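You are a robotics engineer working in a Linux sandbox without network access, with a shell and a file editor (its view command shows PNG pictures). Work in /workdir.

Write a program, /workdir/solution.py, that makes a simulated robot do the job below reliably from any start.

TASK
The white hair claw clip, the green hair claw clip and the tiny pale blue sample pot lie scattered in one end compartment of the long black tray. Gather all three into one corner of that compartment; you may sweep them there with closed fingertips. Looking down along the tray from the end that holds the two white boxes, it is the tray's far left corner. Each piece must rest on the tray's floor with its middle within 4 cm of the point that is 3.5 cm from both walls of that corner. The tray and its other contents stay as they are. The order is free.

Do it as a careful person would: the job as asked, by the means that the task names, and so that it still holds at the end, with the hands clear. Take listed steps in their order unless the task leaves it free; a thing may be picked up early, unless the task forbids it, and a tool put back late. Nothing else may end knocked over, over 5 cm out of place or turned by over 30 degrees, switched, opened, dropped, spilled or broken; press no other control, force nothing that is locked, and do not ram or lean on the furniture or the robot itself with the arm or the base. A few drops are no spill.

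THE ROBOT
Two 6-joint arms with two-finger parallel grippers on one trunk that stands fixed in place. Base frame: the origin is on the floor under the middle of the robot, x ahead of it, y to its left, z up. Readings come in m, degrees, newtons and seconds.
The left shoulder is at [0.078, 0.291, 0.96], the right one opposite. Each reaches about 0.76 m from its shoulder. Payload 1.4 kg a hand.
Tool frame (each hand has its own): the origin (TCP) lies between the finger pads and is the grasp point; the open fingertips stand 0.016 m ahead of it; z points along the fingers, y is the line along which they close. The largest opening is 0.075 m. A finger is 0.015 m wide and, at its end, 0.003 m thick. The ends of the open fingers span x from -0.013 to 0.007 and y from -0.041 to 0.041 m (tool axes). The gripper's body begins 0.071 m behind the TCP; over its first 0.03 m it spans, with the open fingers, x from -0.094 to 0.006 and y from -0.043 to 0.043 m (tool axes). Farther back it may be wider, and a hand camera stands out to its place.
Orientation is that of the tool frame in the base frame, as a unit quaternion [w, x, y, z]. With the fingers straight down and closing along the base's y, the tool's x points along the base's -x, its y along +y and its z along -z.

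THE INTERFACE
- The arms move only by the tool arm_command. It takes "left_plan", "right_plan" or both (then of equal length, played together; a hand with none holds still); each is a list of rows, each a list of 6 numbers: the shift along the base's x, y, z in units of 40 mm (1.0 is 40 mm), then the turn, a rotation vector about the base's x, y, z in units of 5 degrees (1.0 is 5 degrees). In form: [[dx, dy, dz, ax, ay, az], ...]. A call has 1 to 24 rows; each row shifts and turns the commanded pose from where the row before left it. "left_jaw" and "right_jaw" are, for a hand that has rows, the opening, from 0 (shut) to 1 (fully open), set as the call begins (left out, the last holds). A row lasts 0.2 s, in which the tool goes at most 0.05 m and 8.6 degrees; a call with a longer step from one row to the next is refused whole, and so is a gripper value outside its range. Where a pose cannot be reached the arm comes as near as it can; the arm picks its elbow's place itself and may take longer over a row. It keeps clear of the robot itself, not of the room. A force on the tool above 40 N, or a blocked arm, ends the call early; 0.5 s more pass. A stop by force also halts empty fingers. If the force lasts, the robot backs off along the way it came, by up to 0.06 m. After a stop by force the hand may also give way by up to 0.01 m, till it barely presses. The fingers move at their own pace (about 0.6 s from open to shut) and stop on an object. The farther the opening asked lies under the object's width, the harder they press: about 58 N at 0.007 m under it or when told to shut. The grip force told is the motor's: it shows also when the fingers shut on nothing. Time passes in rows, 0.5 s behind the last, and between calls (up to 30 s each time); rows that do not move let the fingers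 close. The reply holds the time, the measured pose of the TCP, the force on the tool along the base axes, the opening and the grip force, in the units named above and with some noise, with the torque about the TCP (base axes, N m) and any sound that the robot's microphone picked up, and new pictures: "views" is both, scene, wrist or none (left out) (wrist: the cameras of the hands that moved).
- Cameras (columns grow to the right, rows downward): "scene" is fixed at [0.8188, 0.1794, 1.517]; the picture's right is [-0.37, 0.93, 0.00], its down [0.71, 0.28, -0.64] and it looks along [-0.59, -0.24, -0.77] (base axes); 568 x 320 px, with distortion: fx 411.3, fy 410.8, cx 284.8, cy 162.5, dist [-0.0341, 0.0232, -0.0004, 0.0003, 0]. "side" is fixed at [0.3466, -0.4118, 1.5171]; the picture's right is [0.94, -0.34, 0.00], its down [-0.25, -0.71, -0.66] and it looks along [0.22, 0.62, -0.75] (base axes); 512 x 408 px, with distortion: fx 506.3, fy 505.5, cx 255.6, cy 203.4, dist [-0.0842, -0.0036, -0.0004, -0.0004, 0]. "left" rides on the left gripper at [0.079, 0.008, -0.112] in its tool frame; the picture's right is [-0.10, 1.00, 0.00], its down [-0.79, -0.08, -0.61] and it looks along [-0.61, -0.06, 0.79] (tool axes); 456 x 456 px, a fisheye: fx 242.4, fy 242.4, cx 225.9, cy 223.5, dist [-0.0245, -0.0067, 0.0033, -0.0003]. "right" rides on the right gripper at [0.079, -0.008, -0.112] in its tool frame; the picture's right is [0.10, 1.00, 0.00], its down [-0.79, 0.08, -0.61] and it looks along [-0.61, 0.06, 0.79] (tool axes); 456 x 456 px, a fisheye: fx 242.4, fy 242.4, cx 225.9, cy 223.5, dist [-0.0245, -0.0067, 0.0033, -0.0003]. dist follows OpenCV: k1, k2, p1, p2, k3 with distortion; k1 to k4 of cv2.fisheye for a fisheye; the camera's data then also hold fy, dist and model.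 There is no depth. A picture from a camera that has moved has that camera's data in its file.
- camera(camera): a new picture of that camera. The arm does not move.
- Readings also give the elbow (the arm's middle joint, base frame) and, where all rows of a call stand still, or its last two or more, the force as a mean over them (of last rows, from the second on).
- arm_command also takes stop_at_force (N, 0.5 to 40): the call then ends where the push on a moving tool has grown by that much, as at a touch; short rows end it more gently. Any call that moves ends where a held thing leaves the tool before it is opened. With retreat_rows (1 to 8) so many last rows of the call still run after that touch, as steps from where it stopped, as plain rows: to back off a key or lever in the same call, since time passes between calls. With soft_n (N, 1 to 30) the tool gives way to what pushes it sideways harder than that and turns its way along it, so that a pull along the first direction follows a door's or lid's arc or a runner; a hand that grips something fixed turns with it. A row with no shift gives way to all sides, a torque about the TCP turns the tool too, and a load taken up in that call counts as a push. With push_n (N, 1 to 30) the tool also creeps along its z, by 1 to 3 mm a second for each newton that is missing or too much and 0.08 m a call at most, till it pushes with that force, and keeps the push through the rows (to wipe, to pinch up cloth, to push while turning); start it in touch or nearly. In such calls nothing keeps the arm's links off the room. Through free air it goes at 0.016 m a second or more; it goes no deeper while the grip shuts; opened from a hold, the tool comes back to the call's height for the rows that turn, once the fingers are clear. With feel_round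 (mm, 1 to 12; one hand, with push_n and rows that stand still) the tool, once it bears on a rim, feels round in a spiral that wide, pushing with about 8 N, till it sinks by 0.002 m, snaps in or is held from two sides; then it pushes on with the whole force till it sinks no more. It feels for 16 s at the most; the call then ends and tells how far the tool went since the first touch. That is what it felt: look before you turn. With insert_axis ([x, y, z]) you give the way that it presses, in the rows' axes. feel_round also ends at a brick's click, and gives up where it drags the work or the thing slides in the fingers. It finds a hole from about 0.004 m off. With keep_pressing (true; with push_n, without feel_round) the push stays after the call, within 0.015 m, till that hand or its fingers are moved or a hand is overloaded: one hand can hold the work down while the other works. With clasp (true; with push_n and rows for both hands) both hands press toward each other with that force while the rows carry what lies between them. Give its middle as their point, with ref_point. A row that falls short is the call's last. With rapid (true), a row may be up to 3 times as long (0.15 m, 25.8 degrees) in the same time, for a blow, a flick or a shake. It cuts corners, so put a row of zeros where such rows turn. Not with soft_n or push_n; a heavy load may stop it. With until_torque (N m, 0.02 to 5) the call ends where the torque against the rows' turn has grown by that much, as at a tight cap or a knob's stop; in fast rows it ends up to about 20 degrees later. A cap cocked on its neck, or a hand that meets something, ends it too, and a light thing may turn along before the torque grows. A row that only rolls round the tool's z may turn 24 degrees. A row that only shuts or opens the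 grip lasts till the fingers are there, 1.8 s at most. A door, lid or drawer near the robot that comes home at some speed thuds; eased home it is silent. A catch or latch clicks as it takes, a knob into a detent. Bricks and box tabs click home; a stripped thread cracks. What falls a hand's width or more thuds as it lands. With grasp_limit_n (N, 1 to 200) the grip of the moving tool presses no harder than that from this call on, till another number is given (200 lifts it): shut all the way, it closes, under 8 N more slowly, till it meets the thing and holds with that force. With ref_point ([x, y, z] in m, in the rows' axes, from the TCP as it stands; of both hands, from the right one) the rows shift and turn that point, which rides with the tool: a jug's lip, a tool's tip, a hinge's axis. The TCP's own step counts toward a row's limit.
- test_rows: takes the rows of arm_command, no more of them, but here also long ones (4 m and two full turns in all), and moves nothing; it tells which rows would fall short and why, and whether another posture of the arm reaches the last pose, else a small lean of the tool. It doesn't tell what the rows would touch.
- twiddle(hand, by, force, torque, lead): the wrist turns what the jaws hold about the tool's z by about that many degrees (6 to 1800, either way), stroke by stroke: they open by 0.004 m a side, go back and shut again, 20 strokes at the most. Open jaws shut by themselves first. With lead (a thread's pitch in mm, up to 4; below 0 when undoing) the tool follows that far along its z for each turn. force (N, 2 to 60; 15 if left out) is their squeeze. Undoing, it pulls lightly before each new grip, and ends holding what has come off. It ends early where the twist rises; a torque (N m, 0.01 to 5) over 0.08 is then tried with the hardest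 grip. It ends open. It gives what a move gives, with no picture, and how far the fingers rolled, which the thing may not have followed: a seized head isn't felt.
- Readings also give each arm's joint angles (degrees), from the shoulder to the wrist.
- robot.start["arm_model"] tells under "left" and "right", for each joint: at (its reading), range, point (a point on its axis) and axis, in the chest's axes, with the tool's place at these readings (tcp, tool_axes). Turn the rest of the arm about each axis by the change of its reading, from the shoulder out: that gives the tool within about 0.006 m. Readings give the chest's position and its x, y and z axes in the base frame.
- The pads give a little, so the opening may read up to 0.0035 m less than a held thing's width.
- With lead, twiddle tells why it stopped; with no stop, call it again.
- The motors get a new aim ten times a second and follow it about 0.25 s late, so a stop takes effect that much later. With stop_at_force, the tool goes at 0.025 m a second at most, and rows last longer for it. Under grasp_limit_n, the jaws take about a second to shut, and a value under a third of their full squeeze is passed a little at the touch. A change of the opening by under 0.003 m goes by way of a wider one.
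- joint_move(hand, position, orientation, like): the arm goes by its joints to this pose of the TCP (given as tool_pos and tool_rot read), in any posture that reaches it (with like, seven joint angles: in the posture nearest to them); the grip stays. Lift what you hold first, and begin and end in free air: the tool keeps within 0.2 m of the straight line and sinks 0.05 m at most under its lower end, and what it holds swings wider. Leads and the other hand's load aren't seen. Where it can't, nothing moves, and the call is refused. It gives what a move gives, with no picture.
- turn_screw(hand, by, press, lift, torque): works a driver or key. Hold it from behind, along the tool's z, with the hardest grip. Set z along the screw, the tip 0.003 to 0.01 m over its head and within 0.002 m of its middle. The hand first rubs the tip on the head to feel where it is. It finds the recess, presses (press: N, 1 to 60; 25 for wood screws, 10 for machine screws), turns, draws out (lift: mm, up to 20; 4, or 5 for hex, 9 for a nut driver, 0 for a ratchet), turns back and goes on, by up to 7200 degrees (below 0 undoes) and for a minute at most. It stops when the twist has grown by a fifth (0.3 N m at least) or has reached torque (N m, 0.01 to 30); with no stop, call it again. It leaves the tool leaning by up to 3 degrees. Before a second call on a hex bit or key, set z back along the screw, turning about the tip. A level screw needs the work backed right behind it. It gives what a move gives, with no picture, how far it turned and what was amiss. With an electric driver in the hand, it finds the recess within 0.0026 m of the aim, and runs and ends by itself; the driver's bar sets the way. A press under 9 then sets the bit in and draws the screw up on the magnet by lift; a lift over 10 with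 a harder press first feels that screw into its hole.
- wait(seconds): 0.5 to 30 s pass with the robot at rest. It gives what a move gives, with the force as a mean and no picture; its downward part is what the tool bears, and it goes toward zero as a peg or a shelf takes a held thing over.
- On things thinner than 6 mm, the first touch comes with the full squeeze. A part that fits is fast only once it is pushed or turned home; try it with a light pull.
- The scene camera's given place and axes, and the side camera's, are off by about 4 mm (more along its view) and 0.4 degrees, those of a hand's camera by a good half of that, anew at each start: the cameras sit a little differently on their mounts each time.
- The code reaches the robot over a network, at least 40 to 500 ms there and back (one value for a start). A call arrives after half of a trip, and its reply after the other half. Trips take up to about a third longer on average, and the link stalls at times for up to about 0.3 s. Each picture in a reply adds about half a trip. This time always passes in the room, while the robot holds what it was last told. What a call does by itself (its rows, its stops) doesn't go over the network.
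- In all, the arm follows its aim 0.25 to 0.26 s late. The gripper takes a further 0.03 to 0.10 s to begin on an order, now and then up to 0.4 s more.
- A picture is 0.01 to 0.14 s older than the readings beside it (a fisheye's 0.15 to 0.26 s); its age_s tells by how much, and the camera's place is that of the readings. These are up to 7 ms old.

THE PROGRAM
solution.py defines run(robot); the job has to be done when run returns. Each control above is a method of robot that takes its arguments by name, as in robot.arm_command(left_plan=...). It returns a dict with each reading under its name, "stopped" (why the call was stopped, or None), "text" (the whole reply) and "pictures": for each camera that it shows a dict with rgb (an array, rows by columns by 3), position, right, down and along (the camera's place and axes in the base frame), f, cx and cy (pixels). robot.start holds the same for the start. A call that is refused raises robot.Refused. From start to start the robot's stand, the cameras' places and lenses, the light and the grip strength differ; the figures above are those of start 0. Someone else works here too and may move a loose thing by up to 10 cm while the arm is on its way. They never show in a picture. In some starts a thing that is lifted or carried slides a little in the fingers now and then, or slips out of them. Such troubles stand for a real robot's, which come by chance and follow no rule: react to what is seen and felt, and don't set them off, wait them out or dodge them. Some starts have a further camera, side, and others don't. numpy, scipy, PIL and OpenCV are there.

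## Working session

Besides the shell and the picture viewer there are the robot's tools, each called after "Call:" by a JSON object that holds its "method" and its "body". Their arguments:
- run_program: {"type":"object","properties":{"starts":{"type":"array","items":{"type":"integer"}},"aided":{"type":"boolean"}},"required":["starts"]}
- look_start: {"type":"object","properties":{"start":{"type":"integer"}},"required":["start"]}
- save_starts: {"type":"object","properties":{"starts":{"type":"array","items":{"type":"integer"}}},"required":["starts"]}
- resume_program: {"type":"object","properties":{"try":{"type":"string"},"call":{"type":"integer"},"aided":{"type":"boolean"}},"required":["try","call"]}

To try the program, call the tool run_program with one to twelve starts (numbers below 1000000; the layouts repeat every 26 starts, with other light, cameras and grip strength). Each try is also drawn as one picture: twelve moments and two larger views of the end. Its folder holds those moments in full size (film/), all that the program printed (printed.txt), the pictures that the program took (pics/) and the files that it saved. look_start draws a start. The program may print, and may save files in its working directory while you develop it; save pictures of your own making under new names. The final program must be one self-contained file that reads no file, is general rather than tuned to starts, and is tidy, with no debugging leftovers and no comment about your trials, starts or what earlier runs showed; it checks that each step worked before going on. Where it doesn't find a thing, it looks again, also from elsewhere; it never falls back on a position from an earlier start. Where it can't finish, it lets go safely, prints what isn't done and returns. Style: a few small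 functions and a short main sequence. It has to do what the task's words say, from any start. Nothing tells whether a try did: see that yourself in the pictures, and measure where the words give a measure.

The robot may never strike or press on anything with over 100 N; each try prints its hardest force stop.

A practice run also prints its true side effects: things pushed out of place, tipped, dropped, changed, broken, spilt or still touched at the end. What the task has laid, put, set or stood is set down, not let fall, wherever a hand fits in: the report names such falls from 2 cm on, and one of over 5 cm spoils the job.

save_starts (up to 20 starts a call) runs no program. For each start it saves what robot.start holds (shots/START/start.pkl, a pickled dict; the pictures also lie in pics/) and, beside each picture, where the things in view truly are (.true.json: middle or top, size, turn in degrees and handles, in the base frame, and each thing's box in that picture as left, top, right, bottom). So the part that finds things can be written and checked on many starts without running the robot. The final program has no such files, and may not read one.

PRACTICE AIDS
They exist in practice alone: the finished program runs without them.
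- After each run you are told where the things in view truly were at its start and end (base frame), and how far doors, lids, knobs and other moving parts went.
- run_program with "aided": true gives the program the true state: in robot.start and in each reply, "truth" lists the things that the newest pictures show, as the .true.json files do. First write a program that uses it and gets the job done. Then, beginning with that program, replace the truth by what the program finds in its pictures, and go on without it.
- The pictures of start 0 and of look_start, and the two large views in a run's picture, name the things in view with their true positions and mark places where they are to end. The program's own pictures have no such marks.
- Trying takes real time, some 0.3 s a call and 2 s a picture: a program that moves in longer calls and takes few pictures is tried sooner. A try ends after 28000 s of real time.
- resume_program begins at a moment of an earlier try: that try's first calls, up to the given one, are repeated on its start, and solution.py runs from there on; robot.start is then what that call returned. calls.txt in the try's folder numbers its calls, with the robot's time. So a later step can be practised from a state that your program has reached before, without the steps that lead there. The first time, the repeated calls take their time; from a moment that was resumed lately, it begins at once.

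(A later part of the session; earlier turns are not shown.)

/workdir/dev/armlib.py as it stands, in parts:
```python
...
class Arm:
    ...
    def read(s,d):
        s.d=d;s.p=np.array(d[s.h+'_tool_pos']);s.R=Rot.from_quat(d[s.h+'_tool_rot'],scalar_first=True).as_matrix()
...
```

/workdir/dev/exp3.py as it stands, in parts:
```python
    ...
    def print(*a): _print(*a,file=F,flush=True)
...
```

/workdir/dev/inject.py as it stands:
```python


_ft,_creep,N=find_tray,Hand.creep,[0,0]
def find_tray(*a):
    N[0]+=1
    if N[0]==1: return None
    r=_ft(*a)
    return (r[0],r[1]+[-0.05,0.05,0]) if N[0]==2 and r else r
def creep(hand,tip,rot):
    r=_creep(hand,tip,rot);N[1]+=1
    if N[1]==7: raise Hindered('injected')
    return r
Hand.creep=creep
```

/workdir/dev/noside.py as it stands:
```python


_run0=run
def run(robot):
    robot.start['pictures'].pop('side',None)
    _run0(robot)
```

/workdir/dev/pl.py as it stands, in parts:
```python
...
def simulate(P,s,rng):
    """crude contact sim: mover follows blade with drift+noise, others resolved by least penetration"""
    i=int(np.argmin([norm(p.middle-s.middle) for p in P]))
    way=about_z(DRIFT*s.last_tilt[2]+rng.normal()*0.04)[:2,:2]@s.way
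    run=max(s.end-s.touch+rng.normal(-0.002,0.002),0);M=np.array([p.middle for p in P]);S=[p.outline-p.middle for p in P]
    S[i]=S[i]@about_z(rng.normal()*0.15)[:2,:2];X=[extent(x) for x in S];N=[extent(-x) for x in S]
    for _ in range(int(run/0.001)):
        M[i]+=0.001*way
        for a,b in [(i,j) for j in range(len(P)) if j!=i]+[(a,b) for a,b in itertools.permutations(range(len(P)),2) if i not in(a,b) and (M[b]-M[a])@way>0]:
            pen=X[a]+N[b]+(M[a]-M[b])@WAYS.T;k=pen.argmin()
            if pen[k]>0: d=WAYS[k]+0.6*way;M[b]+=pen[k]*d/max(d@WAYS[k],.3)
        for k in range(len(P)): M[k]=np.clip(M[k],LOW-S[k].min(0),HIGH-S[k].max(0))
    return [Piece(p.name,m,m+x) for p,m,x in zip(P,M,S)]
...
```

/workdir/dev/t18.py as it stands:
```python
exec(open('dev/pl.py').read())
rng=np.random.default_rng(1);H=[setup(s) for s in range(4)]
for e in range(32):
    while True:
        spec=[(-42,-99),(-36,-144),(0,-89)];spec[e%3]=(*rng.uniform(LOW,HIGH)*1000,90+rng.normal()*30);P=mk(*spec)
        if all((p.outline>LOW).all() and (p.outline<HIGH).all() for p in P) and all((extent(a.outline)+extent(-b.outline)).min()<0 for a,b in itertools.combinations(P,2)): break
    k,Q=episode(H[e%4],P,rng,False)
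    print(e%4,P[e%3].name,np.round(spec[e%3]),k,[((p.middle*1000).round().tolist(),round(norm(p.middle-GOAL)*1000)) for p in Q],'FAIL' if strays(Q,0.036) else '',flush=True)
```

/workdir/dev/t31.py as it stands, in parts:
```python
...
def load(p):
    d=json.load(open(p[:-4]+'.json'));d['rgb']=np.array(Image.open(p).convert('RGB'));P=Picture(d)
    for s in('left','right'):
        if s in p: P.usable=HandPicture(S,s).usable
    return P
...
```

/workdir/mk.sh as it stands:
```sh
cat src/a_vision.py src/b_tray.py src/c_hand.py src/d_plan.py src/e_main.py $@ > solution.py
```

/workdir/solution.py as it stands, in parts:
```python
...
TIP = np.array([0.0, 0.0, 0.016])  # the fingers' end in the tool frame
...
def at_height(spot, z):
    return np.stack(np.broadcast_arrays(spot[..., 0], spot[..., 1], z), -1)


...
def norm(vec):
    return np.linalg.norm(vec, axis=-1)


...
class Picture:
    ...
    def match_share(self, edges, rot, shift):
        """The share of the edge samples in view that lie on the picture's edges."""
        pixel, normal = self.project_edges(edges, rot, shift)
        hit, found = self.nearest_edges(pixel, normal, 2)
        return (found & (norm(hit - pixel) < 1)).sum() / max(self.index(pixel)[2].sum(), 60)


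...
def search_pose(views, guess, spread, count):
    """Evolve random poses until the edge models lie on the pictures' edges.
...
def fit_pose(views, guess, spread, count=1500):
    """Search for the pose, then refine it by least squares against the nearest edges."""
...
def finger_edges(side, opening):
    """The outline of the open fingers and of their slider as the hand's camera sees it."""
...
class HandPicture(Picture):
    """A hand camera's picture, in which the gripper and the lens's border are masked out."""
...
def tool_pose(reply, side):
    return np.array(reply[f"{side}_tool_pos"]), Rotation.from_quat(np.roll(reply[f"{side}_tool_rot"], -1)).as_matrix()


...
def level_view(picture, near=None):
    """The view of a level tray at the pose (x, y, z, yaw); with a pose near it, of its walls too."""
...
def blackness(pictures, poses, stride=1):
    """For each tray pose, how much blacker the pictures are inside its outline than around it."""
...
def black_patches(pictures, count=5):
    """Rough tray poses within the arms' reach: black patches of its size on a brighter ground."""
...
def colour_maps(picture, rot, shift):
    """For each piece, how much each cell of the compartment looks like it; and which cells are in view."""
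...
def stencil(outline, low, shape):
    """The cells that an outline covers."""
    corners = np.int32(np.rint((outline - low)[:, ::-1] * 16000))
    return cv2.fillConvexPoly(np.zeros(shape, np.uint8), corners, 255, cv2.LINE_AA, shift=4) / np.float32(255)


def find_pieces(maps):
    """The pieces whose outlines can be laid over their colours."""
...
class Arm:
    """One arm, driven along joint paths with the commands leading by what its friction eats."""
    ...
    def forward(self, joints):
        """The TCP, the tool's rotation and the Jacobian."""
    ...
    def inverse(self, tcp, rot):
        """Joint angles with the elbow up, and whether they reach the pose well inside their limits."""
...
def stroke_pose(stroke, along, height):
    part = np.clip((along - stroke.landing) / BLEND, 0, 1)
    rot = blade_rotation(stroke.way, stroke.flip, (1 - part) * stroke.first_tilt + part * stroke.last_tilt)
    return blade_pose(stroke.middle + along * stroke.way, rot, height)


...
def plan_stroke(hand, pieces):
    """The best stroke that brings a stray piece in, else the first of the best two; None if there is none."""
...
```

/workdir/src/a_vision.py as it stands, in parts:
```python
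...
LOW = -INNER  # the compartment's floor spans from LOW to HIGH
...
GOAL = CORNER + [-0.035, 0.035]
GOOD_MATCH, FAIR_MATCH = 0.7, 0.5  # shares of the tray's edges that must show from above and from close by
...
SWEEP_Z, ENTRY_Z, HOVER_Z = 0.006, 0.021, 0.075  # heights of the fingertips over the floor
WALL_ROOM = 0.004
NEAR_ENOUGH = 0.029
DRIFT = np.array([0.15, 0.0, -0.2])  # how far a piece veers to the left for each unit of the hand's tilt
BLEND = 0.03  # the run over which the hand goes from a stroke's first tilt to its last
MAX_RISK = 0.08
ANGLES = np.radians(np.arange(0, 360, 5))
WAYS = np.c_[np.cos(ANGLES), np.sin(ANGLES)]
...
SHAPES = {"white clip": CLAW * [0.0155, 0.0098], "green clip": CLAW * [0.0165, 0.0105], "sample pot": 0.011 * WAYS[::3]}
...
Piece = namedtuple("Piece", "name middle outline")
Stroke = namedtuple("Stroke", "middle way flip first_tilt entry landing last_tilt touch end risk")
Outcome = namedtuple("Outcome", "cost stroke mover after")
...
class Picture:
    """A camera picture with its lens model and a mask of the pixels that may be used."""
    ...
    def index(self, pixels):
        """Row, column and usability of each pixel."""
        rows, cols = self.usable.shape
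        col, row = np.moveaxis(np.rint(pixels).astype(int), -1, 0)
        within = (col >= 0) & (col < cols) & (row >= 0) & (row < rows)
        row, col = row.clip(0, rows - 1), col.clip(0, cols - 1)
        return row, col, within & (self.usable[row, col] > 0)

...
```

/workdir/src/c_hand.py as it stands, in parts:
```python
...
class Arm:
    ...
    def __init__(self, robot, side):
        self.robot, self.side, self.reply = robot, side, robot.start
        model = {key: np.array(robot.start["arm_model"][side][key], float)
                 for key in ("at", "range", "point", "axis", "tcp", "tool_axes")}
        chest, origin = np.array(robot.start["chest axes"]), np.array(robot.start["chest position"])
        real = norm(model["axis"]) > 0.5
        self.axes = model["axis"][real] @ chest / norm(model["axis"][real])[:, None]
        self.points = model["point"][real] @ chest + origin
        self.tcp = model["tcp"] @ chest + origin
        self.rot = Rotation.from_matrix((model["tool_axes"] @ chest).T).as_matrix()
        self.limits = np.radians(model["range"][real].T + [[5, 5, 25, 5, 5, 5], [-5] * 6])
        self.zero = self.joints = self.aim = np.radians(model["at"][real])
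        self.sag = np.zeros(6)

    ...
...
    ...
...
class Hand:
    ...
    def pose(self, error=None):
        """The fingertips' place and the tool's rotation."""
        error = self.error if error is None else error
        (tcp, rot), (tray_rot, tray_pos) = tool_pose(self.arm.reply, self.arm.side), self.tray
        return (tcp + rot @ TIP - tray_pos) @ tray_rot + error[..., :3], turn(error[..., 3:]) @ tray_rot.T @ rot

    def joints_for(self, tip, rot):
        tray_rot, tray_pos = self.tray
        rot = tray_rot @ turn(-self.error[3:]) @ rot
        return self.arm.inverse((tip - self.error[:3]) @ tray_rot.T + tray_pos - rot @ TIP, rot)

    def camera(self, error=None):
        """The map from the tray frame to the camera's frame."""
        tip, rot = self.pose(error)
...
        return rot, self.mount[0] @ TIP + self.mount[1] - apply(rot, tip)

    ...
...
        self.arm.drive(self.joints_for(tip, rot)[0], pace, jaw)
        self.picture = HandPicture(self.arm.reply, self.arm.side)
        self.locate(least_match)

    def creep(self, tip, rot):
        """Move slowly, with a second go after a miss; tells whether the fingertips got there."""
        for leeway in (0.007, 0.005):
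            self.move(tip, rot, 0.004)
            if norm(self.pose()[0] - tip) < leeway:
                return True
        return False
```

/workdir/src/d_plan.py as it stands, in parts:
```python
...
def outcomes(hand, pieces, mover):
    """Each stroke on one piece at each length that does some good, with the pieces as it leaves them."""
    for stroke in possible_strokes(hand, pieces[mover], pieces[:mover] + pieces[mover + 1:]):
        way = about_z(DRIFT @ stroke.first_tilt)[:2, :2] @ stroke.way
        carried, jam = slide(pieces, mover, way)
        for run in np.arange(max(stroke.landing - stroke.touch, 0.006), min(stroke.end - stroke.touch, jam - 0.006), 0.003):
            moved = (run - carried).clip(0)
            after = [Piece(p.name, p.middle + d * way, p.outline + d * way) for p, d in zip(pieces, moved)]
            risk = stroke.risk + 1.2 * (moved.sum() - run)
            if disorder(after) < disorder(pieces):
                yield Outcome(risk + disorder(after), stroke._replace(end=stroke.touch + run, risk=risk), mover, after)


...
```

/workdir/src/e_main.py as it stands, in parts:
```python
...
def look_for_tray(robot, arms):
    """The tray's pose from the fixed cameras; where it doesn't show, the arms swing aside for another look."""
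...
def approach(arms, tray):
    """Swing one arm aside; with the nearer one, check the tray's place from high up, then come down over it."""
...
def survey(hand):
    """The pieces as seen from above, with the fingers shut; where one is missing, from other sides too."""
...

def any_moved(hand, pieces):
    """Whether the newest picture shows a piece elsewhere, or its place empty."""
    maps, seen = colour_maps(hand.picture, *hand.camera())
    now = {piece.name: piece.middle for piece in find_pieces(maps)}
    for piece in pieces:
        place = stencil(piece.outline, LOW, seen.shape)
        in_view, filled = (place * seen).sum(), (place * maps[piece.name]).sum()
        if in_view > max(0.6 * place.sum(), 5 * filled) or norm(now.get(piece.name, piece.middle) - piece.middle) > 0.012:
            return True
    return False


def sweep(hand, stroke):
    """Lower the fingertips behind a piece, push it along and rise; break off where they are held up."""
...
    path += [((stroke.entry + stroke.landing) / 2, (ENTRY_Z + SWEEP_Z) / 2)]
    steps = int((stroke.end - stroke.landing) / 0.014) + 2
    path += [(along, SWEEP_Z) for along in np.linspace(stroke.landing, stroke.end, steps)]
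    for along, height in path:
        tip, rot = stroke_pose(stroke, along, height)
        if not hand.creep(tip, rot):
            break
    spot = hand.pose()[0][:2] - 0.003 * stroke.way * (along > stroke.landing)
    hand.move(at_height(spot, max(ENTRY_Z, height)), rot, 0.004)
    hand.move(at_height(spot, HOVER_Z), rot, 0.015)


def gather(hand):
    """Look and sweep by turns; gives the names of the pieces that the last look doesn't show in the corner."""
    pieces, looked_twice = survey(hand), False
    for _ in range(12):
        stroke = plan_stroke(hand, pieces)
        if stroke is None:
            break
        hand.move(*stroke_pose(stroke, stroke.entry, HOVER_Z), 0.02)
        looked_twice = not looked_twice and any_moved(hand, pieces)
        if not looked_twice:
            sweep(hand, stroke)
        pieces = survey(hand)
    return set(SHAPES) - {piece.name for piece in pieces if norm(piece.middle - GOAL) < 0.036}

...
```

```bash
cd /workdir && sed -i 's/DRIFT\*s.last_tilt\[2\]/DRIFT@s.first_tilt/; s/^exec(open(.solution.py.).read())/import glob;exec("".join(open(f).read() for f in sorted(glob.glob("src\/*.py"))+["dev\/trace.py"]))/' dev/pl.py; time OMP_NUM_THREADS=1 timeout 570 python dev/t18.py
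```

```text
0 white clip [  45. -129.  101.] 2 [([45.0, -129.0], 16), ([24.0, -155.0], 18), ([22.0, -121.0], 21)] 
1 green clip [ -40. -145.   90.] 3 [([28.0, -121.0], 19), ([50.0, -146.0], 18), ([16.0, -150.0], 20)] 
   [-42. -99.] way -20 tilt [ 2.6  0.  -2.5] [ 0.  -4.  -1.2] flip -1 room 1.4 land 7.5 risk 75 -> [  24.3 -123.1] 1.3 clear 2.1 lim 20
2 sample pot [   4. -123.   95.] 3 [([24.0, -116.0], 25), ([11.0, -149.0], 24), ([45.0, -128.0], 17)] 
3 white clip [ 43. -98. 100.] 4 [([40.0, -114.0], 26), ([50.0, -147.0], 19), ([24.0, -151.0], 15)] 
   [-42. -99.] way -45 tilt [2.6 0.  2.5] [ 0.  -2.   1.2] flip 1 room 1.4 land 10.6 risk 21 -> [  12.1 -153.1] 1.3 clear 1.8 lim 12
0 green clip [  46. -143.   76.] 2 [([12.0, -153.0], 25), ([46.0, -143.0], 13), ([26.0, -124.0], 17)] 
1 sample pot [ -10. -108.   98.] 3 [([17.0, -120.0], 25), ([45.0, -146.0], 14), ([19.0, -153.0], 19)] 
2 white clip [  18. -132.   47.] 2 [([43.0, -138.0], 10), ([11.0, -142.0], 22), ([31.0, -120.0], 20)] 
3 green clip [   6. -152.   45.] 3 [([21.0, -119.0], 24), ([16.0, -152.0], 21), ([51.0, -144.0], 19)] 
0 sample pot [  22. -123.  110.] 3 [([19.0, -158.0], 23), ([38.0, -150.0], 12), ([23.0, -123.0], 19)] 
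1 white clip [ -25. -110.  106.] 3 [([36.0, -123.0], 17), ([15.0, -152.0], 21), ([47.0, -149.0], 17)] 
2 green clip [  39. -141.   83.] 3 [([27.0, -118.0], 22), ([43.0, -144.0], 11), ([15.0, -143.0], 18)] 
3 sample pot [  46. -131.   26.] 3 [([30.0, -119.0], 21), ([22.0, -151.0], 16), ([49.0, -132.0], 18)] 
0 white clip [ -16. -118.   95.] 3 [([43.0, -157.0], 21), ([16.0, -144.0], 18), ([44.0, -128.0], 16)] 
1 green clip [  -7. -133.    9.] 4 [([14.0, -138.0], 19), ([42.0, -138.0], 9), ([37.0, -116.0], 24)] 
   [-42. -99.] way -30 tilt [ 2.6  1.  -3.8] [ 0.  -4.  -1.2] flip -1 room 1.5 land 9.1 risk 41 -> [  15.2 -132. ] 1.5 clear 1.0 lim 23
2 sample pot [  37. -115.   71.] 2 [([15.0, -127.0], 22), ([44.0, -150.0], 15), ([37.0, -115.0], 25)] 
3 white clip [  30. -143.   86.] 2 [([34.0, -143.0], 4), ([11.0, -145.0], 23), ([24.0, -117.0], 24)] 
   [ -51.9 -134. ] way -30 tilt [2.6 1.  2.5] [ 0. -2.  0.] flip -1 room 0.0 land 13.5 risk 57 -> [ -27.2 -148.3] 20.0 clear -0.9 lim 12
   [ -32.4 -146.2] way -5 tilt [-2.6  0.   1.2] [ 0.  -2.   1.2] flip -1 room 5.3 land -2.9 risk 22 -> [  18.4 -150.7] 1.4 clear 4.0 lim -2
0 green clip [ -52. -134.   69.] 4 [([21.0, -120.0], 23), ([16.0, -154.0], 22), ([42.0, -152.0], 16)] 
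1 sample pot [  52. -139.   83.] 3 [([22.0, -116.0], 26), ([27.0, -148.0], 11), ([52.0, -139.0], 19)] 
2 white clip [  51. -127.   71.] 2 [([51.0, -127.0], 22), ([14.0, -142.0], 19), ([26.0, -116.0], 24)] 
   [ 41.7 -86.1] way -100 tilt [ 2.6  2.  -5. ] [ 0.   2.  -2.5] flip -1 room 0.8 land 3.7 risk 82 -> [  37.6 -109.8] 5.6 clear 0.1 lim 14
3 green clip [ 42. -86.  82.] 4 [([48.0, -150.0], 18), ([41.0, -117.0], 24), ([24.0, -153.0], 16)] 
0 sample pot [  -0. -127.   72.] 2 [([20.0, -120.0], 23), ([17.0, -154.0], 22), ([41.0, -123.0], 19)] 
1 white clip [  20. -109.   71.] 2 [([44.0, -124.0], 19), ([20.0, -156.0], 21), ([24.0, -120.0], 22)] 
2 green clip [  38. -143.  108.] 3 [([36.0, -115.0], 25), ([40.0, -148.0], 11), ([12.0, -135.0], 22)] 
3 sample pot [  -8. -125.   88.] 4 [([25.0, -117.0], 24), ([17.0, -150.0], 19), ([48.0, -127.0], 19)] 
0 white clip [  -3. -131.  136.] 3 [([42.0, -143.0], 10), ([14.0, -145.0], 20), ([34.0, -116.0], 23)] 
1 green clip [  -5. -144.   82.] 3 [([12.0, -141.0], 21), ([40.0, -152.0], 14), ([36.0, -119.0], 20)] 
   [-42. -99.] way -25 tilt [ 2.6  1.  -3.8] [ 0.  -4.  -1.2] flip -1 room 2.1 land 6.5 risk 102 -> [  21.  -128.4] 1.2 clear 1.8 lim 20
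2 sample pot [  -8. -128.   68.] 2 [([22.0, -120.0], 22), ([16.0, -152.0], 21), ([42.0, -122.0], 20)] 
3 white clip [  41. -102.  103.] 5 [([45.0, -116.0], 27), ([45.0, -150.0], 16), ([21.0, -148.0], 15)] 
0 green clip [  56. -157.   92.] 2 [([27.0, -152.0], 14), ([56.0, -157.0], 29), ([47.0, -124.0], 21)] 
1 sample pot [  30. -130.   96.] 3 [([36.0, -117.0], 23), ([13.0, -144.0], 20), ([47.0, -140.0], 14)] 
2 white clip [ -17. -123.   98.] 3 [([47.0, -118.0], 26), ([13.0, -146.0], 21), ([26.0, -121.0], 20)] 
   [-42. -99.] way -45 tilt [ 2.6  2.  -2.5] [ 0.  -2.  -2.5] flip -1 room 2.1 land 7.9 risk 55 -> [   8.1 -149.1] 1.0 clear 1.9 lim 18
3 green clip [  24. -127.   79.] 2 [([9.0, -141.0], 24), ([36.0, -139.0], 3), ([23.0, -116.0], 26)] 
real	6m3.433s
user	5m44.257s
sys	0m17.512s
```

```bash
cd /workdir && for r in runs/015*; do tail -5 $r/calls.txt | awk '{printf "%s ",$2}'; grep -E "^[0-9]" $r/trace.txt | tail -1 | cut -d' ' -f2; done; cat > dev/t32.py <<'E'
import pickle,glob
exec(open('solution.py').read())
np.set_printoptions(precision=0,suppress=True,linewidth=200)
class R: start=pickle.load(open('shots/0/start.pkl','rb'))
for f in sorted(glob.glob('runs/01[45]*/log.pkl')):
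    L=pickle.load(open(f,'rb'));o=[]
    for l in L:
        arm=Arm(R,l['side']);tcp,rot=tool_pose(l['d'],l['side']);top=at_height(tcp,min(tcp[2]+.08,1.008));q=arm.inverse(top,rot)[0];c=q.clip(*arm.limits)
        o.append((l['tip'][2]*1000,np.degrees(abs(q-c).max()),norm((arm.forward(c)[0]-top)[:2])*1000*max(0,.05-l['tip'][2])/.08))
    o=np.array(o);print(f,o[-1],o.max(0))
E
python dev/t32.py
```

```text
237.1 243.0 247.0 248.6 251.6 t233
185.6 191.0 194.0 195.0 197.6 t182
196.8 202.2 206.4 207.4 209.8 t193
229.8 232.9 235.9 237.4 240.4 t233
229.7 235.2 239.0 240.1 242.4 t226
208.7 214.2 215.2 216.4 218.9 t197
212.3 217.8 221.4 222.5 225.2 t209
204.8 207.4 210.3 211.4 214.0 t207
205.8 211.6 214.9 216.3 218.8 t202
252.2 257.8 261.1 262.4 265.4 t249
runs/014_start30/log.pkl [89.  0.  0.] [212.  26.   6.]
runs/014_start51/log.pkl [97. 18.  0.] [205.  36.  37.]
runs/014_start61/log.pkl [101.  12.   0.] [210.  36.  21.]
runs/014_start70/log.pkl [90. 17.  0.] [205.  34.  41.]
runs/015_start104/log.pkl [95.  5.  0.] [209.  20.  11.]
runs/015_start105/log.pkl [90. 12.  0.] [213.  33.  15.]
runs/015_start106/log.pkl [98. 14.  0.] [248.  36.  43.]
runs/015_start107/log.pkl [92. 20.  0.] [250.  35.  37.]
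runs/015_start108/log.pkl [90.  6.  0.] [213.  24.   6.]
runs/015_start109/log.pkl [93. 34.  0.] [205.  34.  12.]
runs/015_start110/log.pkl [96.  4.  0.] [205.  32.  24.]
runs/015_start111/log.pkl [97. 19.  0.] [210.  35.  32.]
runs/015_start112/log.pkl [95. 28.  0.] [220.  36.   7.]
runs/015_start114/log.pkl [95. 14.  0.] [209.  35.  47.]
```

```bash
cd /workdir && cat > dev/t32.py <<'E'
import pickle,glob
exec(open('solution.py').read())
np.set_printoptions(precision=0,suppress=True,linewidth=200)
class R: start=pickle.load(open('shots/0/start.pkl','rb'))
for f in sorted(glob.glob('runs/01[45]*/log.pkl')):
    L=pickle.load(open(f,'rb'));o=[];d=[]
    def low(l,q,q2):
        t,r,_=arm.forward(np.linspace(q,q2,20));z=(t+r@TIP)[:,2];return (z.min()-z[0]+l['tip'][2])*1000
    for l,n in zip(L,L[1:]+L[-1:]):
        if l['want'][2]<0.07: continue
        arm=Arm(R,l['side']);q=arm.inverse(*tool_pose(l['d'],l['side']))[0]
        o.append(low(l,q,arm.zero))
        if n['want'][2]>.07 and n['side']==l['side']: d.append(low(l,q,arm.inverse(*tool_pose(n['d'],l['side']))[0]))
    print(f,round(min(o)),round(min(d)))
E
python dev/t32.py
```

```text
runs/014_start30/log.pkl 73 73
runs/014_start51/log.pkl 70 67
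runs/014_start61/log.pkl 69 69
runs/014_start70/log.pkl 72 70
runs/015_start104/log.pkl 74 73
runs/015_start105/log.pkl 71 71
runs/015_start106/log.pkl 74 74
runs/015_start107/log.pkl 69 70
runs/015_start108/log.pkl 75 71
runs/015_start109/log.pkl 74 75
runs/015_start110/log.pkl 73 71
runs/015_start111/log.pkl 66 66
runs/015_start112/log.pkl 70 70
runs/015_start114/log.pkl 69 69
```

```bash
cd /workdir && python - <<'E'
p='src/e_main.py';s=open(p).read()
s=s[:s.index('def any_moved')]+'''def any_moved(hand, pieces):
    """Whether the newest picture shows a piece elsewhere, or its place empty."""
    maps, seen = colour_maps(hand.picture, *hand.camera())
    now = {piece.name: piece.middle for piece in find_pieces(maps)}
    for piece in pieces:
        place = stencil(piece.outline, LOW, seen.shape)
        empty = (place * seen).sum() > max(0.6 * place.sum(), 5 * (place * maps[piece.name]).sum())
        if empty or norm(now.get(piece.name, piece.middle) - piece.middle) > 0.012:
            return True
    return False


def sweep(hand, stroke):
    """Lower the fingertips behind a piece and push it along till they are there or held up; then rise."""
    path = [(stroke.entry, height) for height in (0.058, 0.04, 0.029, ENTRY_Z)]
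    path += [((stroke.entry + stroke.landing) / 2, (ENTRY_Z + SWEEP_Z) / 2)]
    steps = int((stroke.end - stroke.landing) / 0.014) + 2
    path += [(along, SWEEP_Z) for along in np.linspace(stroke.landing, stroke.end, steps)]
    try:
        for along, height in path:
            tip, rot = stroke_pose(stroke, along, height)
            if not hand.creep(tip, rot):
                break
    finally:
        spot = hand.pose()[0][:2] - 0.003 * stroke.way * (along > stroke.landing)
        for height, pace in ((max(ENTRY_Z, height), 0.004), (HOVER_Z, 0.015)):
            hand.arm.drive(hand.joints_for(at_height(spot, height), rot)[0], pace)


def gather(hand):
    """Look and sweep by turns; gives the names of the pieces that the last look doesn't show in the corner."""
    pieces, look_again = survey(hand), False
    for _ in range(MAX_STROKES):
        stroke = plan_stroke(hand, pieces)
        if stroke is None:
            break
        hand.move(*stroke_pose(stroke, stroke.entry, HOVER_Z), 0.02)
        look_again = not look_again and any_moved(hand, pieces)
        if not look_again:
            sweep(hand, stroke)
        pieces = survey(hand)
    return set(SHAPES) - {piece.name for piece in pieces if norm(piece.middle - GOAL) < IN_CORNER}


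def withdraw(arms):
    """Take the arms back to their rest postures, the lower hand first."""
    for arm in sorted(arms, key=lambda arm: arm.forward(arm.joints)[0][2]):
        with suppress(Hindered):
            arm.drive(arm.rest, 0.03)


def run(robot):
    arms = [Arm(robot, side) for side in ("left", "right")]
    for _ in range(3):
        try:
            tray = look_for_tray(robot, arms)
            hand = approach(arms, tray)
            missing = gather(hand)
        except Hindered as trouble:
            print(f"Backing off: {trouble}.")
            missing = set(SHAPES)
        withdraw(arms)
        if not missing:
            print("Done: all three pieces lie in the corner.")
            return
    print(f"Not done. Not confirmed in the corner: {', '.join(sorted(missing))}.")
'''
open(p,'w').write(s)
p='src/c_hand.py';s=open(p).read();open(p,'w').write(s.replace('self.zero','self.rest'))
p='src/a_vision.py';s=open(p).read()
s=s.replace("NEAR_ENOUGH = 0.029\n","NEAR_ENOUGH, IN_CORNER = 0.029, 0.036  # from the goal: a piece needs no stroke; it counts as gathered\n").replace("MAX_RISK = 0.08\n","MAX_RISK, MAX_STROKES = 0.08, 12\n")
open(p,'w').write(s)
E
sh mk.sh; awk 'length>120{print FILENAME":"NR": "length}' solution.py; python -m pyflakes solution.py; python -m pycodestyle --max-line-length=120 solution.py | head; wc -l solution.py; sed -n '/moving the hand/,/planning the strokes/p' solution.py
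```

```text
solution.py:654: 124
802 solution.py
# ---------------------------------------------------------------- moving the hand

class Hindered(Exception):
    """A step did not go as planned."""


class Arm:
    """One arm, driven along joint paths with the commands leading by what its friction eats."""

    def __init__(self, robot, side):
        self.robot, self.side, self.reply = robot, side, robot.start
        model = {key: np.array(robot.start["arm_model"][side][key], float)
                 for key in ("at", "range", "point", "axis", "tcp", "tool_axes")}
        chest, origin = np.array(robot.start["chest axes"]), np.array(robot.start["chest position"])
        real = norm(model["axis"]) > 0.5
        self.axes = model["axis"][real] @ chest / norm(model["axis"][real])[:, None]
        self.points = model["point"][real] @ chest + origin
        self.tcp = model["tcp"] @ chest + origin
        self.rot = Rotation.from_matrix((model["tool_axes"] @ chest).T).as_matrix()
        self.limits = np.radians(model["range"][real].T + [[5, 5, 25, 5, 5, 5], [-5] * 6])
        self.rest = self.joints = self.aim = np.radians(model["at"][real])
        self.sag = np.zeros(6)

    def forward(self, joints):
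        """The TCP, the tool's rotation and the Jacobian."""
        rot, shift, lines = np.eye(3), np.zeros(3), []
        for axis, point, angle in zip(self.axes, self.points, np.moveaxis(joints - self.rest, -1, 0)):
            pivot = apply(rot, point) + shift
            rot = rot @ turn(np.multiply.outer(angle, axis))
            shift = pivot - apply(rot, point)
            lines.append((apply(rot, axis), pivot))
        tcp = apply(rot, self.tcp) + shift
        jacobian = [np.concatenate([np.cross(axis, tcp - pivot), axis], -1) for axis, pivot in lines]
        return tcp, rot @ self.rot, np.stack(jacobian, -1)

    def inverse(self, tcp, rot):
        """Joint angles with the elbow up, and whether they reach the pose well inside their limits."""
        joints = np.broadcast_to(self.rest, tcp.shape[:-1] + (6,))
        for _ in range(12):
            now, now_rot, jacobian = self.forward(joints)
            miss = np.concatenate([tcp - now, turn_between(now_rot, rot)], -1)
            across = transposed(jacobian)
            step = np.linalg.solve(across @ jacobian + 1e-5 * np.eye(6), across @ miss[..., None])[..., 0]
            joints = joints + step / np.maximum(1, 2 * norm(step))[..., None]
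        return joints, (norm(miss) < 1e-4) & ((joints > self.limits[0]) & (joints < self.limits[1])).all(-1)

    def path(self, start, end, pace):
        """Joint angles for each row from one posture to another, at this many metres a row."""
        first, last = self.forward(np.array([start, end]))[0]
        count = int(max(norm(last - first) / pace, abs(end - start).sum() / 0.11)) + 1
        return np.linspace(start, end, count + 1)[1:]

    def command(self, rows, jaw, views):
        order = {f"{self.side}_plan": rows.tolist(), f"{self.side}_jaw": jaw, "views": views}
        try:
            self.reply = self.robot.arm_command(**{key: value for key, value in order.items() if value is not None})
        except self.robot.Refused as refusal:
            raise Hindered(f"a move was refused ({refusal})") from refusal
        self.joints = self.inverse(*tool_pose(self.reply, self.side))[0]
        if self.reply["stopped"] or "out of reach" in self.reply["text"]:
            self.aim = self.joints
            raise Hindered(f"the arm stopped short ({self.reply['stopped'] or 'out of reach'})")

    def drive(self, target, pace, jaw=None):
        """Go to these joint angles and take a picture there."""
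        path = self.path(self.joints, target, pace)
        lead = np.clip(self.aim - self.joints + 10 * (path - self.joints), self.sag - FRICTION, self.sag + FRICTION)
        aims = path + lead
        aims = np.vstack([self.aim, self.path(self.aim, aims[0], 0.04), aims[1:], aims[-1]])
        tcp, rot, _ = self.forward(aims)
        rows = np.hstack([np.diff(tcp, axis=0) / 0.04, np.degrees(turn_between(rot[:-1], rot[1:])) / 5])
        for first in range(0, len(rows), 24):
            last = min(first + 24, len(rows))
            self.command(rows[first:last], jaw, "wrist" if last == len(rows) else "none")
            self.aim = aims[last]
        self.sag += 0.25 * (target - self.joints) / max(1, 100 * norm(target - self.joints))


class Hand:
    """The working hand, placed in the tray frame by its own camera's view of the tray."""

    def __init__(self, arm, tray):
        self.arm, self.tray = arm, tray
        self.error = np.zeros(6)  # the shift and the turn from the read pose to the seen one
        self.picture = HandPicture(arm.robot.start, arm.side)
        self.mount = self.picture.mount

    def pose(self, error=None):
        """The fingertips' place and the tool's rotation."""
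        error = self.error if error is None else error
        (tcp, rot), (tray_rot, tray_pos) = tool_pose(self.arm.reply, self.arm.side), self.tray
        return (tcp + rot @ TIP - tray_pos) @ tray_rot + error[..., :3], turn(error[..., 3:]) @ tray_rot.T @ rot

    def joints_for(self, tip, rot):
        tray_rot, tray_pos = self.tray
        rot = tray_rot @ turn(-self.error[3:]) @ rot
        return self.arm.inverse((tip - self.error[:3]) @ tray_rot.T + tray_pos - rot @ TIP, rot)

    def camera(self, error=None):
        """The map from the tray frame to the camera's frame."""
        tip, rot = self.pose(error)
        rot = self.mount[0] @ transposed(rot)
        return rot, self.mount[0] @ TIP + self.mount[1] - apply(rot, tip)

    def eye(self):
        rot, shift = self.camera()
        return -shift @ rot

    def calibrate(self, pictures):
        """Find how the camera sits on the hand from pictures of the open fingers."""
        rot, shift = pictures[0].mount

        def place(error):
            return turn(error[..., 3:]) @ rot, apply(turn(error[..., 3:]), shift + error[..., :3] @ rot.T)

        views = [(picture, finger_edges(self.arm.side, picture.opening), place) for picture in pictures]
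        views = [(Picture(picture.data), edges, place) for picture, edges, place in views]
        self.mount = place(fit_pose(views, np.zeros(6), np.repeat([0.0025, 0.003], 3), 500))

    def locate(self, least_match):
        """Correct the hand's pose by the best of a few fits of the tray to the newest picture."""
        edges, fits = tray_edges(self.eye()), {}
        for spread in ([0.003, 0.02], [0.003, 0.02], [0.01, 0.06], [0.02, 0.06]):
            error = fit_pose([(self.picture, edges, self.camera)], self.error, np.repeat(spread, 3))
            fits.setdefault(self.picture.match_share(edges, *self.camera(error)), error)
            if max(fits) > 0.9:
                break
        if max(fits) < least_match:
            raise Hindered("the tray is not where it was")
        self.error = fits[max(fits)]

    def move(self, tip, rot, pace, jaw=None, least_match=FAIR_MATCH):
        self.arm.drive(self.joints_for(tip, rot)[0], pace, jaw)
        self.picture = HandPicture(self.arm.reply, self.arm.side)
        self.locate(least_match)

    def creep(self, tip, rot):
        """Move slowly, with a second go after a miss; tells whether the fingertips got there."""
        for leeway in (0.007, 0.005):
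            self.move(tip, rot, 0.004)
            if norm(self.pose()[0] - tip) < leeway:
                return True
        return False
# ---------------------------------------------------------------- planning the strokes
python3.13: No module named pyflakes
python3.13: No module named pycodestyle
```

```bash
cd /workdir && python - <<'E'
p='src/c_hand.py';s=open(p).read()
s=s.replace('''        views = [(picture, finger_edges(self.arm.side, picture.opening), place) for picture in pictures]
        views = [(Picture(picture.data), edges, place) for picture, edges, place in views]
''','''        views = [(Picture(masked.data), finger_edges(self.arm.side, masked.opening), place) for masked in pictures]
''')
s=s.replace('''    def command(self, rows, jaw, views):
''','''    def command(self, rows, jaw, views):
        """Play the rows and check that they ran to their end."""
''').replace('''least_match=FAIR_MATCH):
''','''least_match=FAIR_MATCH):
        """Take the fingertips to a pose and see where they have got to."""
''')
open(p,'w').write(s)
p='src/d_plan.py';s=open(p).read()
s=s.replace('''        for run in np.arange(max(stroke.landing - stroke.touch, 0.006), min(stroke.end - stroke.touch, jam - 0.006), 0.003):
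            moved = (run - carried).clip(0)''','''        shortest, longest = max(stroke.landing - stroke.touch, 0.006), min(stroke.end - stroke.touch, jam - 0.006)
        for push in np.arange(shortest, longest, 0.003):
            moved = (push - carried).clip(0)''').replace("(moved.sum() - run)","(moved.sum() - push)").replace("end=stroke.touch + run,","end=stroke.touch + push,")
open(p,'w').write(s)
p='src/a_vision.py';s=open(p).read()
s=s.replace('''Stroke = namedtuple(''','''# A stroke runs along a way through a piece's middle; entry, landing, touch and end are distances on that line.
Stroke = namedtuple(''')
open(p,'w').write(s)
E
sh mk.sh; awk 'length>120{print FILENAME":"NR": "length}' solution.py; python - <<'E'
import ast,collections
t=ast.parse(open('/workdir/solution.py').read())
used=collections.Counter([n.id for n in ast.walk(t) if isinstance(n,ast.Name) and isinstance(n.ctx,ast.Load)]+[n.attr for n in ast.walk(t) if isinstance(n,ast.Attribute) and isinstance(n.ctx,ast.Load)])
d={n.name for n in ast.walk(t) if isinstance(n,(ast.FunctionDef,ast.ClassDef))}|{n.id for n in ast.walk(t) if isinstance(n,ast.Name) and isinstance(n.ctx,ast.Store)}|{n.attr for n in ast.walk(t) if isinstance(n,ast.Attribute) and isinstance(n.ctx,ast.Store)}|{a.asname or a.name for n in ast.walk(t) if isinstance(n,(ast.Import,ast.ImportFrom)) for a in n.names}|{n.arg for n in ast.walk(t) if isinstance(n,ast.arg)}
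print('unused',[x for x in d if not used[x]])
print(sorted([(n.end_lineno-n.lineno+1,n.name) for n in ast.walk(t) if isinstance(n,ast.FunctionDef)])[-6:])
E
sh mk.sh dev/inject.py dev/noside.py dev/trace.py
```

```text
unused ['_']
[(17, 'project'), (18, 'colour_maps'), (18, 'find_tray'), (21, 'search_pose'), (23, 'tray_edges'), (25, 'possible_strokes')]
```

Call:
{"method": "run_program", "body": {"starts": [52,81,92], "aided": true}}

```text
start 52: the program ran to its end; ended at 350 s after 90 calls; force stops 0; side effects: none; picture: runs/016_start52/film.png
truly, at the start (base frame, m): sample pot middle [0.5, 0.061, 0.808], turned -90.0 degrees; lift-out tray lash compartment top [0.5, 0.031, 0.803], turned -90.0 degrees; hair claw clip middle [0.459, 0.005, 0.816], turned -90.0 degrees; hair claw clip middle [0.453, 0.051, 0.815], turned -90.0 degrees; hoop earring middle [0.463, 0.145, 0.805], turned -80.0 degrees; blotting sheet box middle [0.466, 0.269, 0.814], turned -91.0 degrees; lift-out tray middle [0.5, 0.15, 0.826], turned -90.0 degrees; hair claw jaw middle [0.463, 0.051, 0.812], turned to -0.0 degrees (shut 0.0, open 50.0); hair claw jaw middle [0.47, 0.005, 0.813], turned to -0.0 degrees (shut 0.0, open 50.0); sample pot lid middle [0.5, 0.061, 0.814], turned -90.0 degrees; earring card middle [0.528, 0.15, 0.803], turned -76.0 degrees; hoop earring middle [0.531, 0.154, 0.805], turned 180.0 degrees; nail gem box middle [0.534, 0.269, 0.814], turned -89.0 degrees; rinsing bowl middle [0.69, 0.24, 0.828], turned -90.0 degrees
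truly, at the end (base frame, m): sample pot middle [0.548, -0.003, 0.808], turned -100.0 degrees; lift-out tray lash compartment top [0.5, 0.031, 0.803], turned -90.0 degrees; hair claw clip middle [0.518, -0.003, 0.816], turned -96.0 degrees; hair claw clip middle [0.527, 0.031, 0.815], turned -108.0 degrees; hoop earring middle [0.463, 0.145, 0.805], turned -80.0 degrees; blotting sheet box middle [0.466, 0.269, 0.814], turned -91.0 degrees; lift-out tray middle [0.5, 0.15, 0.826], turned -90.0 degrees; earring card middle [0.528, 0.15, 0.803], turned -76.0 degrees; hoop earring middle [0.531, 0.154, 0.805], turned -180.0 degrees; nail gem box middle [0.534, 0.269, 0.814], turned -89.0 degrees; hair claw jaw middle [0.529, -0.005, 0.813], turned to -0.0 degrees (shut 0.0, open 50.0); sample pot lid middle [0.548, -0.003, 0.814], turned -100.0 degrees; hair claw jaw middle [0.536, 0.027, 0.812], turned to -0.0 degrees (shut 0.0, open 50.0); rinsing bowl middle [0.69, 0.24, 0.828], turned -90.0 degrees
truly, parts that move: hair claw jaw turns from 0 (shut) to 50 (open) degrees: -0 at the start, -0 to -0 on the way, -0 at the end; hair claw jaw turns from 0 (shut) to 50 (open) degrees: -0 at the start, -0 to -0 on the way, -0 at the end; bronzer compact lid turns from 0 (shut) to 120 (open) degrees: -0 at the start, -0 to -0 on the way, -0 at the end; hair claw jaw turns from 0 (shut) to 50 (open) degrees: -0 at the start, -0 to -0 on the way, -0 at the end; hair claw jaw turns from 0 (shut) to 50 (open) degrees: -0 at the start, -0 to -0 on the way, -0 at the end; hair claw jaw turns from 0 (shut) to 50 (open) degrees: -0 at the start, -0 to -0 on the way, -0 at the end; hair claw jaw turns from 0 (shut) to 50 (open) degrees: -0 at the start, -0 to -0 on the way, -0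 at the end; hair claw jaw turns from 0 (shut) to 50 (open) degrees: -0 at the start, -0 to -0 on the way, -0 at the end
Backing off: the tray does not show.
Backing off: injected.
Done: all three pieces lie in the corner.

start 81: the program ran to its end; ended at 344 s after 92 calls; force stops 0; side effects: none; picture: runs/016_start81/film.png
truly, at the start (base frame, m): sample pot middle [0.5, 0.011, 0.808], turned -90.0 degrees; lift-out tray lash compartment top [0.5, -0.019, 0.803], turned -90.0 degrees; hair claw clip middle [0.459, -0.045, 0.816], turned -90.0 degrees; hair claw clip middle [0.453, 0.001, 0.815], turned -90.0 degrees; hair claw jaw middle [0.47, -0.045, 0.813], turned to -0.0 degrees (shut 0.0, open 50.0); hair claw jaw middle [0.463, 0.001, 0.812], turned to -0.0 degrees (shut 0.0, open 50.0); hoop earring middle [0.463, 0.095, 0.805], turned -80.0 degrees; blotting sheet box middle [0.466, 0.219, 0.814], turned -91.0 degrees; sample pot lid middle [0.5, 0.011, 0.814], turned -90.0 degrees; lift-out tray middle [0.5, 0.1, 0.826], turned -90.0 degrees; earring card middle [0.528, 0.1, 0.803], turned -76.0 degrees; hoop earring middle [0.531, 0.104, 0.805], turned 180.0 degrees; nail gem box middle [0.534, 0.219, 0.814], turned -89.0 degrees
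truly, at the end (base frame, m): lift-out tray lash compartment top [0.5, -0.019, 0.803], turned -90.0 degrees; hair claw clip middle [0.542, -0.049, 0.816], turned -93.0 degrees; hair claw clip middle [0.508, -0.043, 0.815], turned -107.0 degrees; hoop earring middle [0.463, 0.095, 0.805], turned -80.0 degrees; hair claw jaw middle [0.518, -0.047, 0.812], turned to -0.0 degrees (shut 0.0, open 50.0); blotting sheet box middle [0.466, 0.219, 0.814], turned -91.0 degrees; lift-out tray middle [0.5, 0.1, 0.826], turned -90.0 degrees; sample pot lid middle [0.534, -0.02, 0.814], turned -95.0 degrees; hair claw jaw middle [0.552, -0.05, 0.813], turned to -0.0 degrees (shut 0.0, open 50.0); earring card middle [0.528, 0.1, 0.803], turned -76.0 degrees; hoop earring middle [0.531, 0.104, 0.805], turned -180.0 degrees; nail gem box middle [0.534, 0.219, 0.814], turned -89.0 degrees
truly, parts that move: hair claw jaw turns from 0 (shut) to 50 (open) degrees: -0 at the start, -0 to -0 on the way, -0 at the end; hair claw jaw turns from 0 (shut) to 50 (open) degrees: -0 at the start, -0 to -0 on the way, -0 at the end; bronzer compact lid turns from 0 (shut) to 120 (open) degrees: -0 at the start, -0 to -0 on the way, -0 at the end; straightener arm turns from 0 (shut) to 7 (open) degrees: -0 at the start, -0 to -0 on the way, -0 at the end; hair claw jaw turns from 0 (shut) to 50 (open) degrees: -0 at the start, -0 to -0 on the way, -0 at the end; hair claw jaw turns from 0 (shut) to 50 (open) degrees: -0 at the start, -0 to -0 on the way, -0 at the end; hair claw jaw turns from 0 (shut) to 50 (open) degrees: -0 at the start, -0 to -0 on the way, -0 at the end; hair claw jaw turns from 0 (shut) to 50 (open) degrees: -0 at the start, -0 to -0 on the way, -0 at the end
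Backing off: injected.
Done: all three pieces lie in the corner.

start 92: the program ran to its end; ended at 315 s after 91 calls; force stops 0; side effects: none; picture: runs/016_start92/film.png
truly, at the start (base frame, m): sample pot middle [0.55, -0.039, 0.808], turned -90.0 degrees; lift-out tray lash compartment top [0.55, -0.069, 0.803], turned -90.0 degrees; hair claw clip middle [0.509, -0.095, 0.816], turned -90.0 degrees; hair claw clip middle [0.503, -0.049, 0.815], turned -90.0 degrees; hair claw jaw middle [0.52, -0.095, 0.813], turned to -0.0 degrees (shut 0.0, open 50.0); hair claw jaw middle [0.513, -0.049, 0.812], turned to -0.0 degrees (shut 0.0, open 50.0); hoop earring middle [0.513, 0.045, 0.805], turned -80.0 degrees; blotting sheet box middle [0.516, 0.169, 0.814], turned -91.0 degrees; sample pot lid middle [0.55, -0.039, 0.814], turned -90.0 degrees; lift-out tray middle [0.55, 0.05, 0.826], turned -90.0 degrees; earring card middle [0.578, 0.05, 0.803], turned -76.0 degrees; hoop earring middle [0.581, 0.054, 0.805], turned 180.0 degrees; nail gem box middle [0.584, 0.169, 0.814], turned -89.0 degrees
truly, at the end (base frame, m): sample pot middle [0.572, -0.107, 0.808], turned -80.0 degrees; lift-out tray lash compartment top [0.55, -0.069, 0.803], turned -90.0 degrees; hair claw clip middle [0.592, -0.098, 0.816], turned -92.0 degrees; hair claw clip middle [0.571, -0.064, 0.815], turned -89.0 degrees; hoop earring middle [0.513, 0.045, 0.805], turned -80.0 degrees; blotting sheet box middle [0.516, 0.169, 0.814], turned -91.0 degrees; sample pot lid middle [0.572, -0.107, 0.814], turned -80.0 degrees; lift-out tray middle [0.55, 0.05, 0.826], turned -90.0 degrees; hair claw jaw middle [0.582, -0.064, 0.812], turned to -0.0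 degrees (shut 0.0, open 50.0); hair claw jaw middle [0.603, -0.099, 0.813], turned to -0.0 degrees (shut 0.0, open 50.0); earring card middle [0.578, 0.05, 0.803], turned -76.0 degrees; hoop earring middle [0.581, 0.054, 0.805], turned -180.0 degrees; nail gem box middle [0.584, 0.169, 0.814], turned -89.0 degrees
truly, parts that move: hair claw jaw turns from 0 (shut) to 50 (open) degrees: -0 at the start, -0 to -0 on the way, -0 at the end; hair claw jaw turns from 0 (shut) to 50 (open) degrees: -0 at the start, -0 to -0 on the way, -0 at the end; straightener arm turns from 0 (shut) to 7 (open) degrees: -0 at the start, -0 to -0 on the way, -0 at the end; bronzer compact lid turns from 0 (shut) to 120 (open) degrees: -0 at the start, -0 to -0 on the way, -0 at the end; hair claw jaw turns from 0 (shut) to 50 (open) degrees: -0 at the start, -0 to -0 on the way, -0 at the end; hair claw jaw turns from 0 (shut) to 50 (open) degrees: -0 at the start, -0 to -0 on the way, -0 at the end; hair claw jaw turns from 0 (shut) to 50 (open) degrees: -0 at the start, -0 to -0 on the way, -0 at the end; hair claw jaw turns from 0 (shut) to 50 (open) degrees: -0 at the start, -0 to -0 on the way, -0 at the end
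Backing off: injected.
Done: all three pieces lie in the corner.
```

```bash
cd /workdir && sh mk.sh; cat > dev/t33.py <<'E'
import json,glob,pickle,sys
from PIL import Image
exec(open('solution.py').read())
np.set_printoptions(precision=3,suppress=True,linewidth=200)
S=pickle.load(open('shots/52/start.pkl','rb'))
def load(p):
    d=json.load(open(p[:-4]+'.json'));d['rgb']=np.array(Image.open(p).convert('RGB'));P=Picture(d)
    for s in('left','right'):
        if s in p: P.usable=HandPicture(S,s).usable
    return P
F=sorted(glob.glob('runs/016_start52/pics/*.png'));i=[k for k,f in enumerate(F) if 'scene' in f][2]
fixed=[load(F[i])];others=[load([f for f in F[:i] if s in f][-1]) for s in('left','right')]
spread=np.array([0.02, 0.02, 0.03, 0.12])
for g in [np.array([.5,.15,.803,0]),*black_patches(fixed+others,10)]:
    p=fixed[0];near=search_pose([level_view(p,g)],g,spread,2000)
    v=level_view(p,near);q=fit_pose([v],near,spread/3,300);print(g,np.ravel([blackness([x],g[None],7) for x in fixed+others]),q,round(p.match_share(v[1],*v[2](q)),2))
I=[];B=[]
for p in fixed+others:
    ground=cv2.morphologyEx(p.rgb.max(axis=2), cv2.MORPH_OPEN, np.ones((7, 7)));b=np.uint8(ground<0.4*np.percentile(ground,75))*200+50*p.usable
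    I.append(cv2.copyMakeBorder(p.rgb[...,::-1],0,456-b.shape[0],0,0,0));B.append(cv2.copyMakeBorder(cv2.merge([b]*3),0,456-b.shape[0],0,0,0))
cv2.imwrite('/tmp/m.png',np.vstack([np.hstack(I),np.hstack(B)]))
E
python dev/t33.py
```

```text
[0.5   0.15  0.803 0.   ] [0.066 0.554 0.265] [0.507 0.164 0.781 0.026] 0.23
[0.59  0.06  0.8   1.833] [0.437 0.347 0.369] [0.608 0.04  0.774 2.016] 0.2
[0.63  0.12  0.68  2.094] [0.647 0.265 0.231] [0.609 0.107 0.584 2.594] 0.33
[0.59  0.06  0.72  2.356] [0.642 0.136 0.326] [0.574 0.044 0.665 2.534] 0.28
[0.57  0.02  0.76  2.356] [0.654 0.148 0.226] [0.564 0.03  0.699 2.529] 0.24
[0.47  0.04  0.8   1.571] [0.194 0.194 0.58 ] [0.413 0.017 0.701 1.644] 0.21
[0.47  0.    0.8   2.094] [0.426 0.154 0.387] [ 0.512 -0.041  0.725  2.459] 0.2
[0.63  0.06  0.76  2.094] [0.607 0.2   0.152] [0.628 0.065 0.752 2.253] 0.2
[0.53 0.06 0.68 2.88] [0.386 0.312 0.208] [0.573 0.042 0.671 2.533] 0.25
[ 0.39  -0.02   0.72   1.571] [0.699 0.096 0.088] [ 0.368 -0.044  0.769  1.607] 0.26
[ 0.45  -0.02   0.76   1.571] [0.446 0.271 0.161] [ 0.386 -0.019  0.74   1.607] 0.16
```

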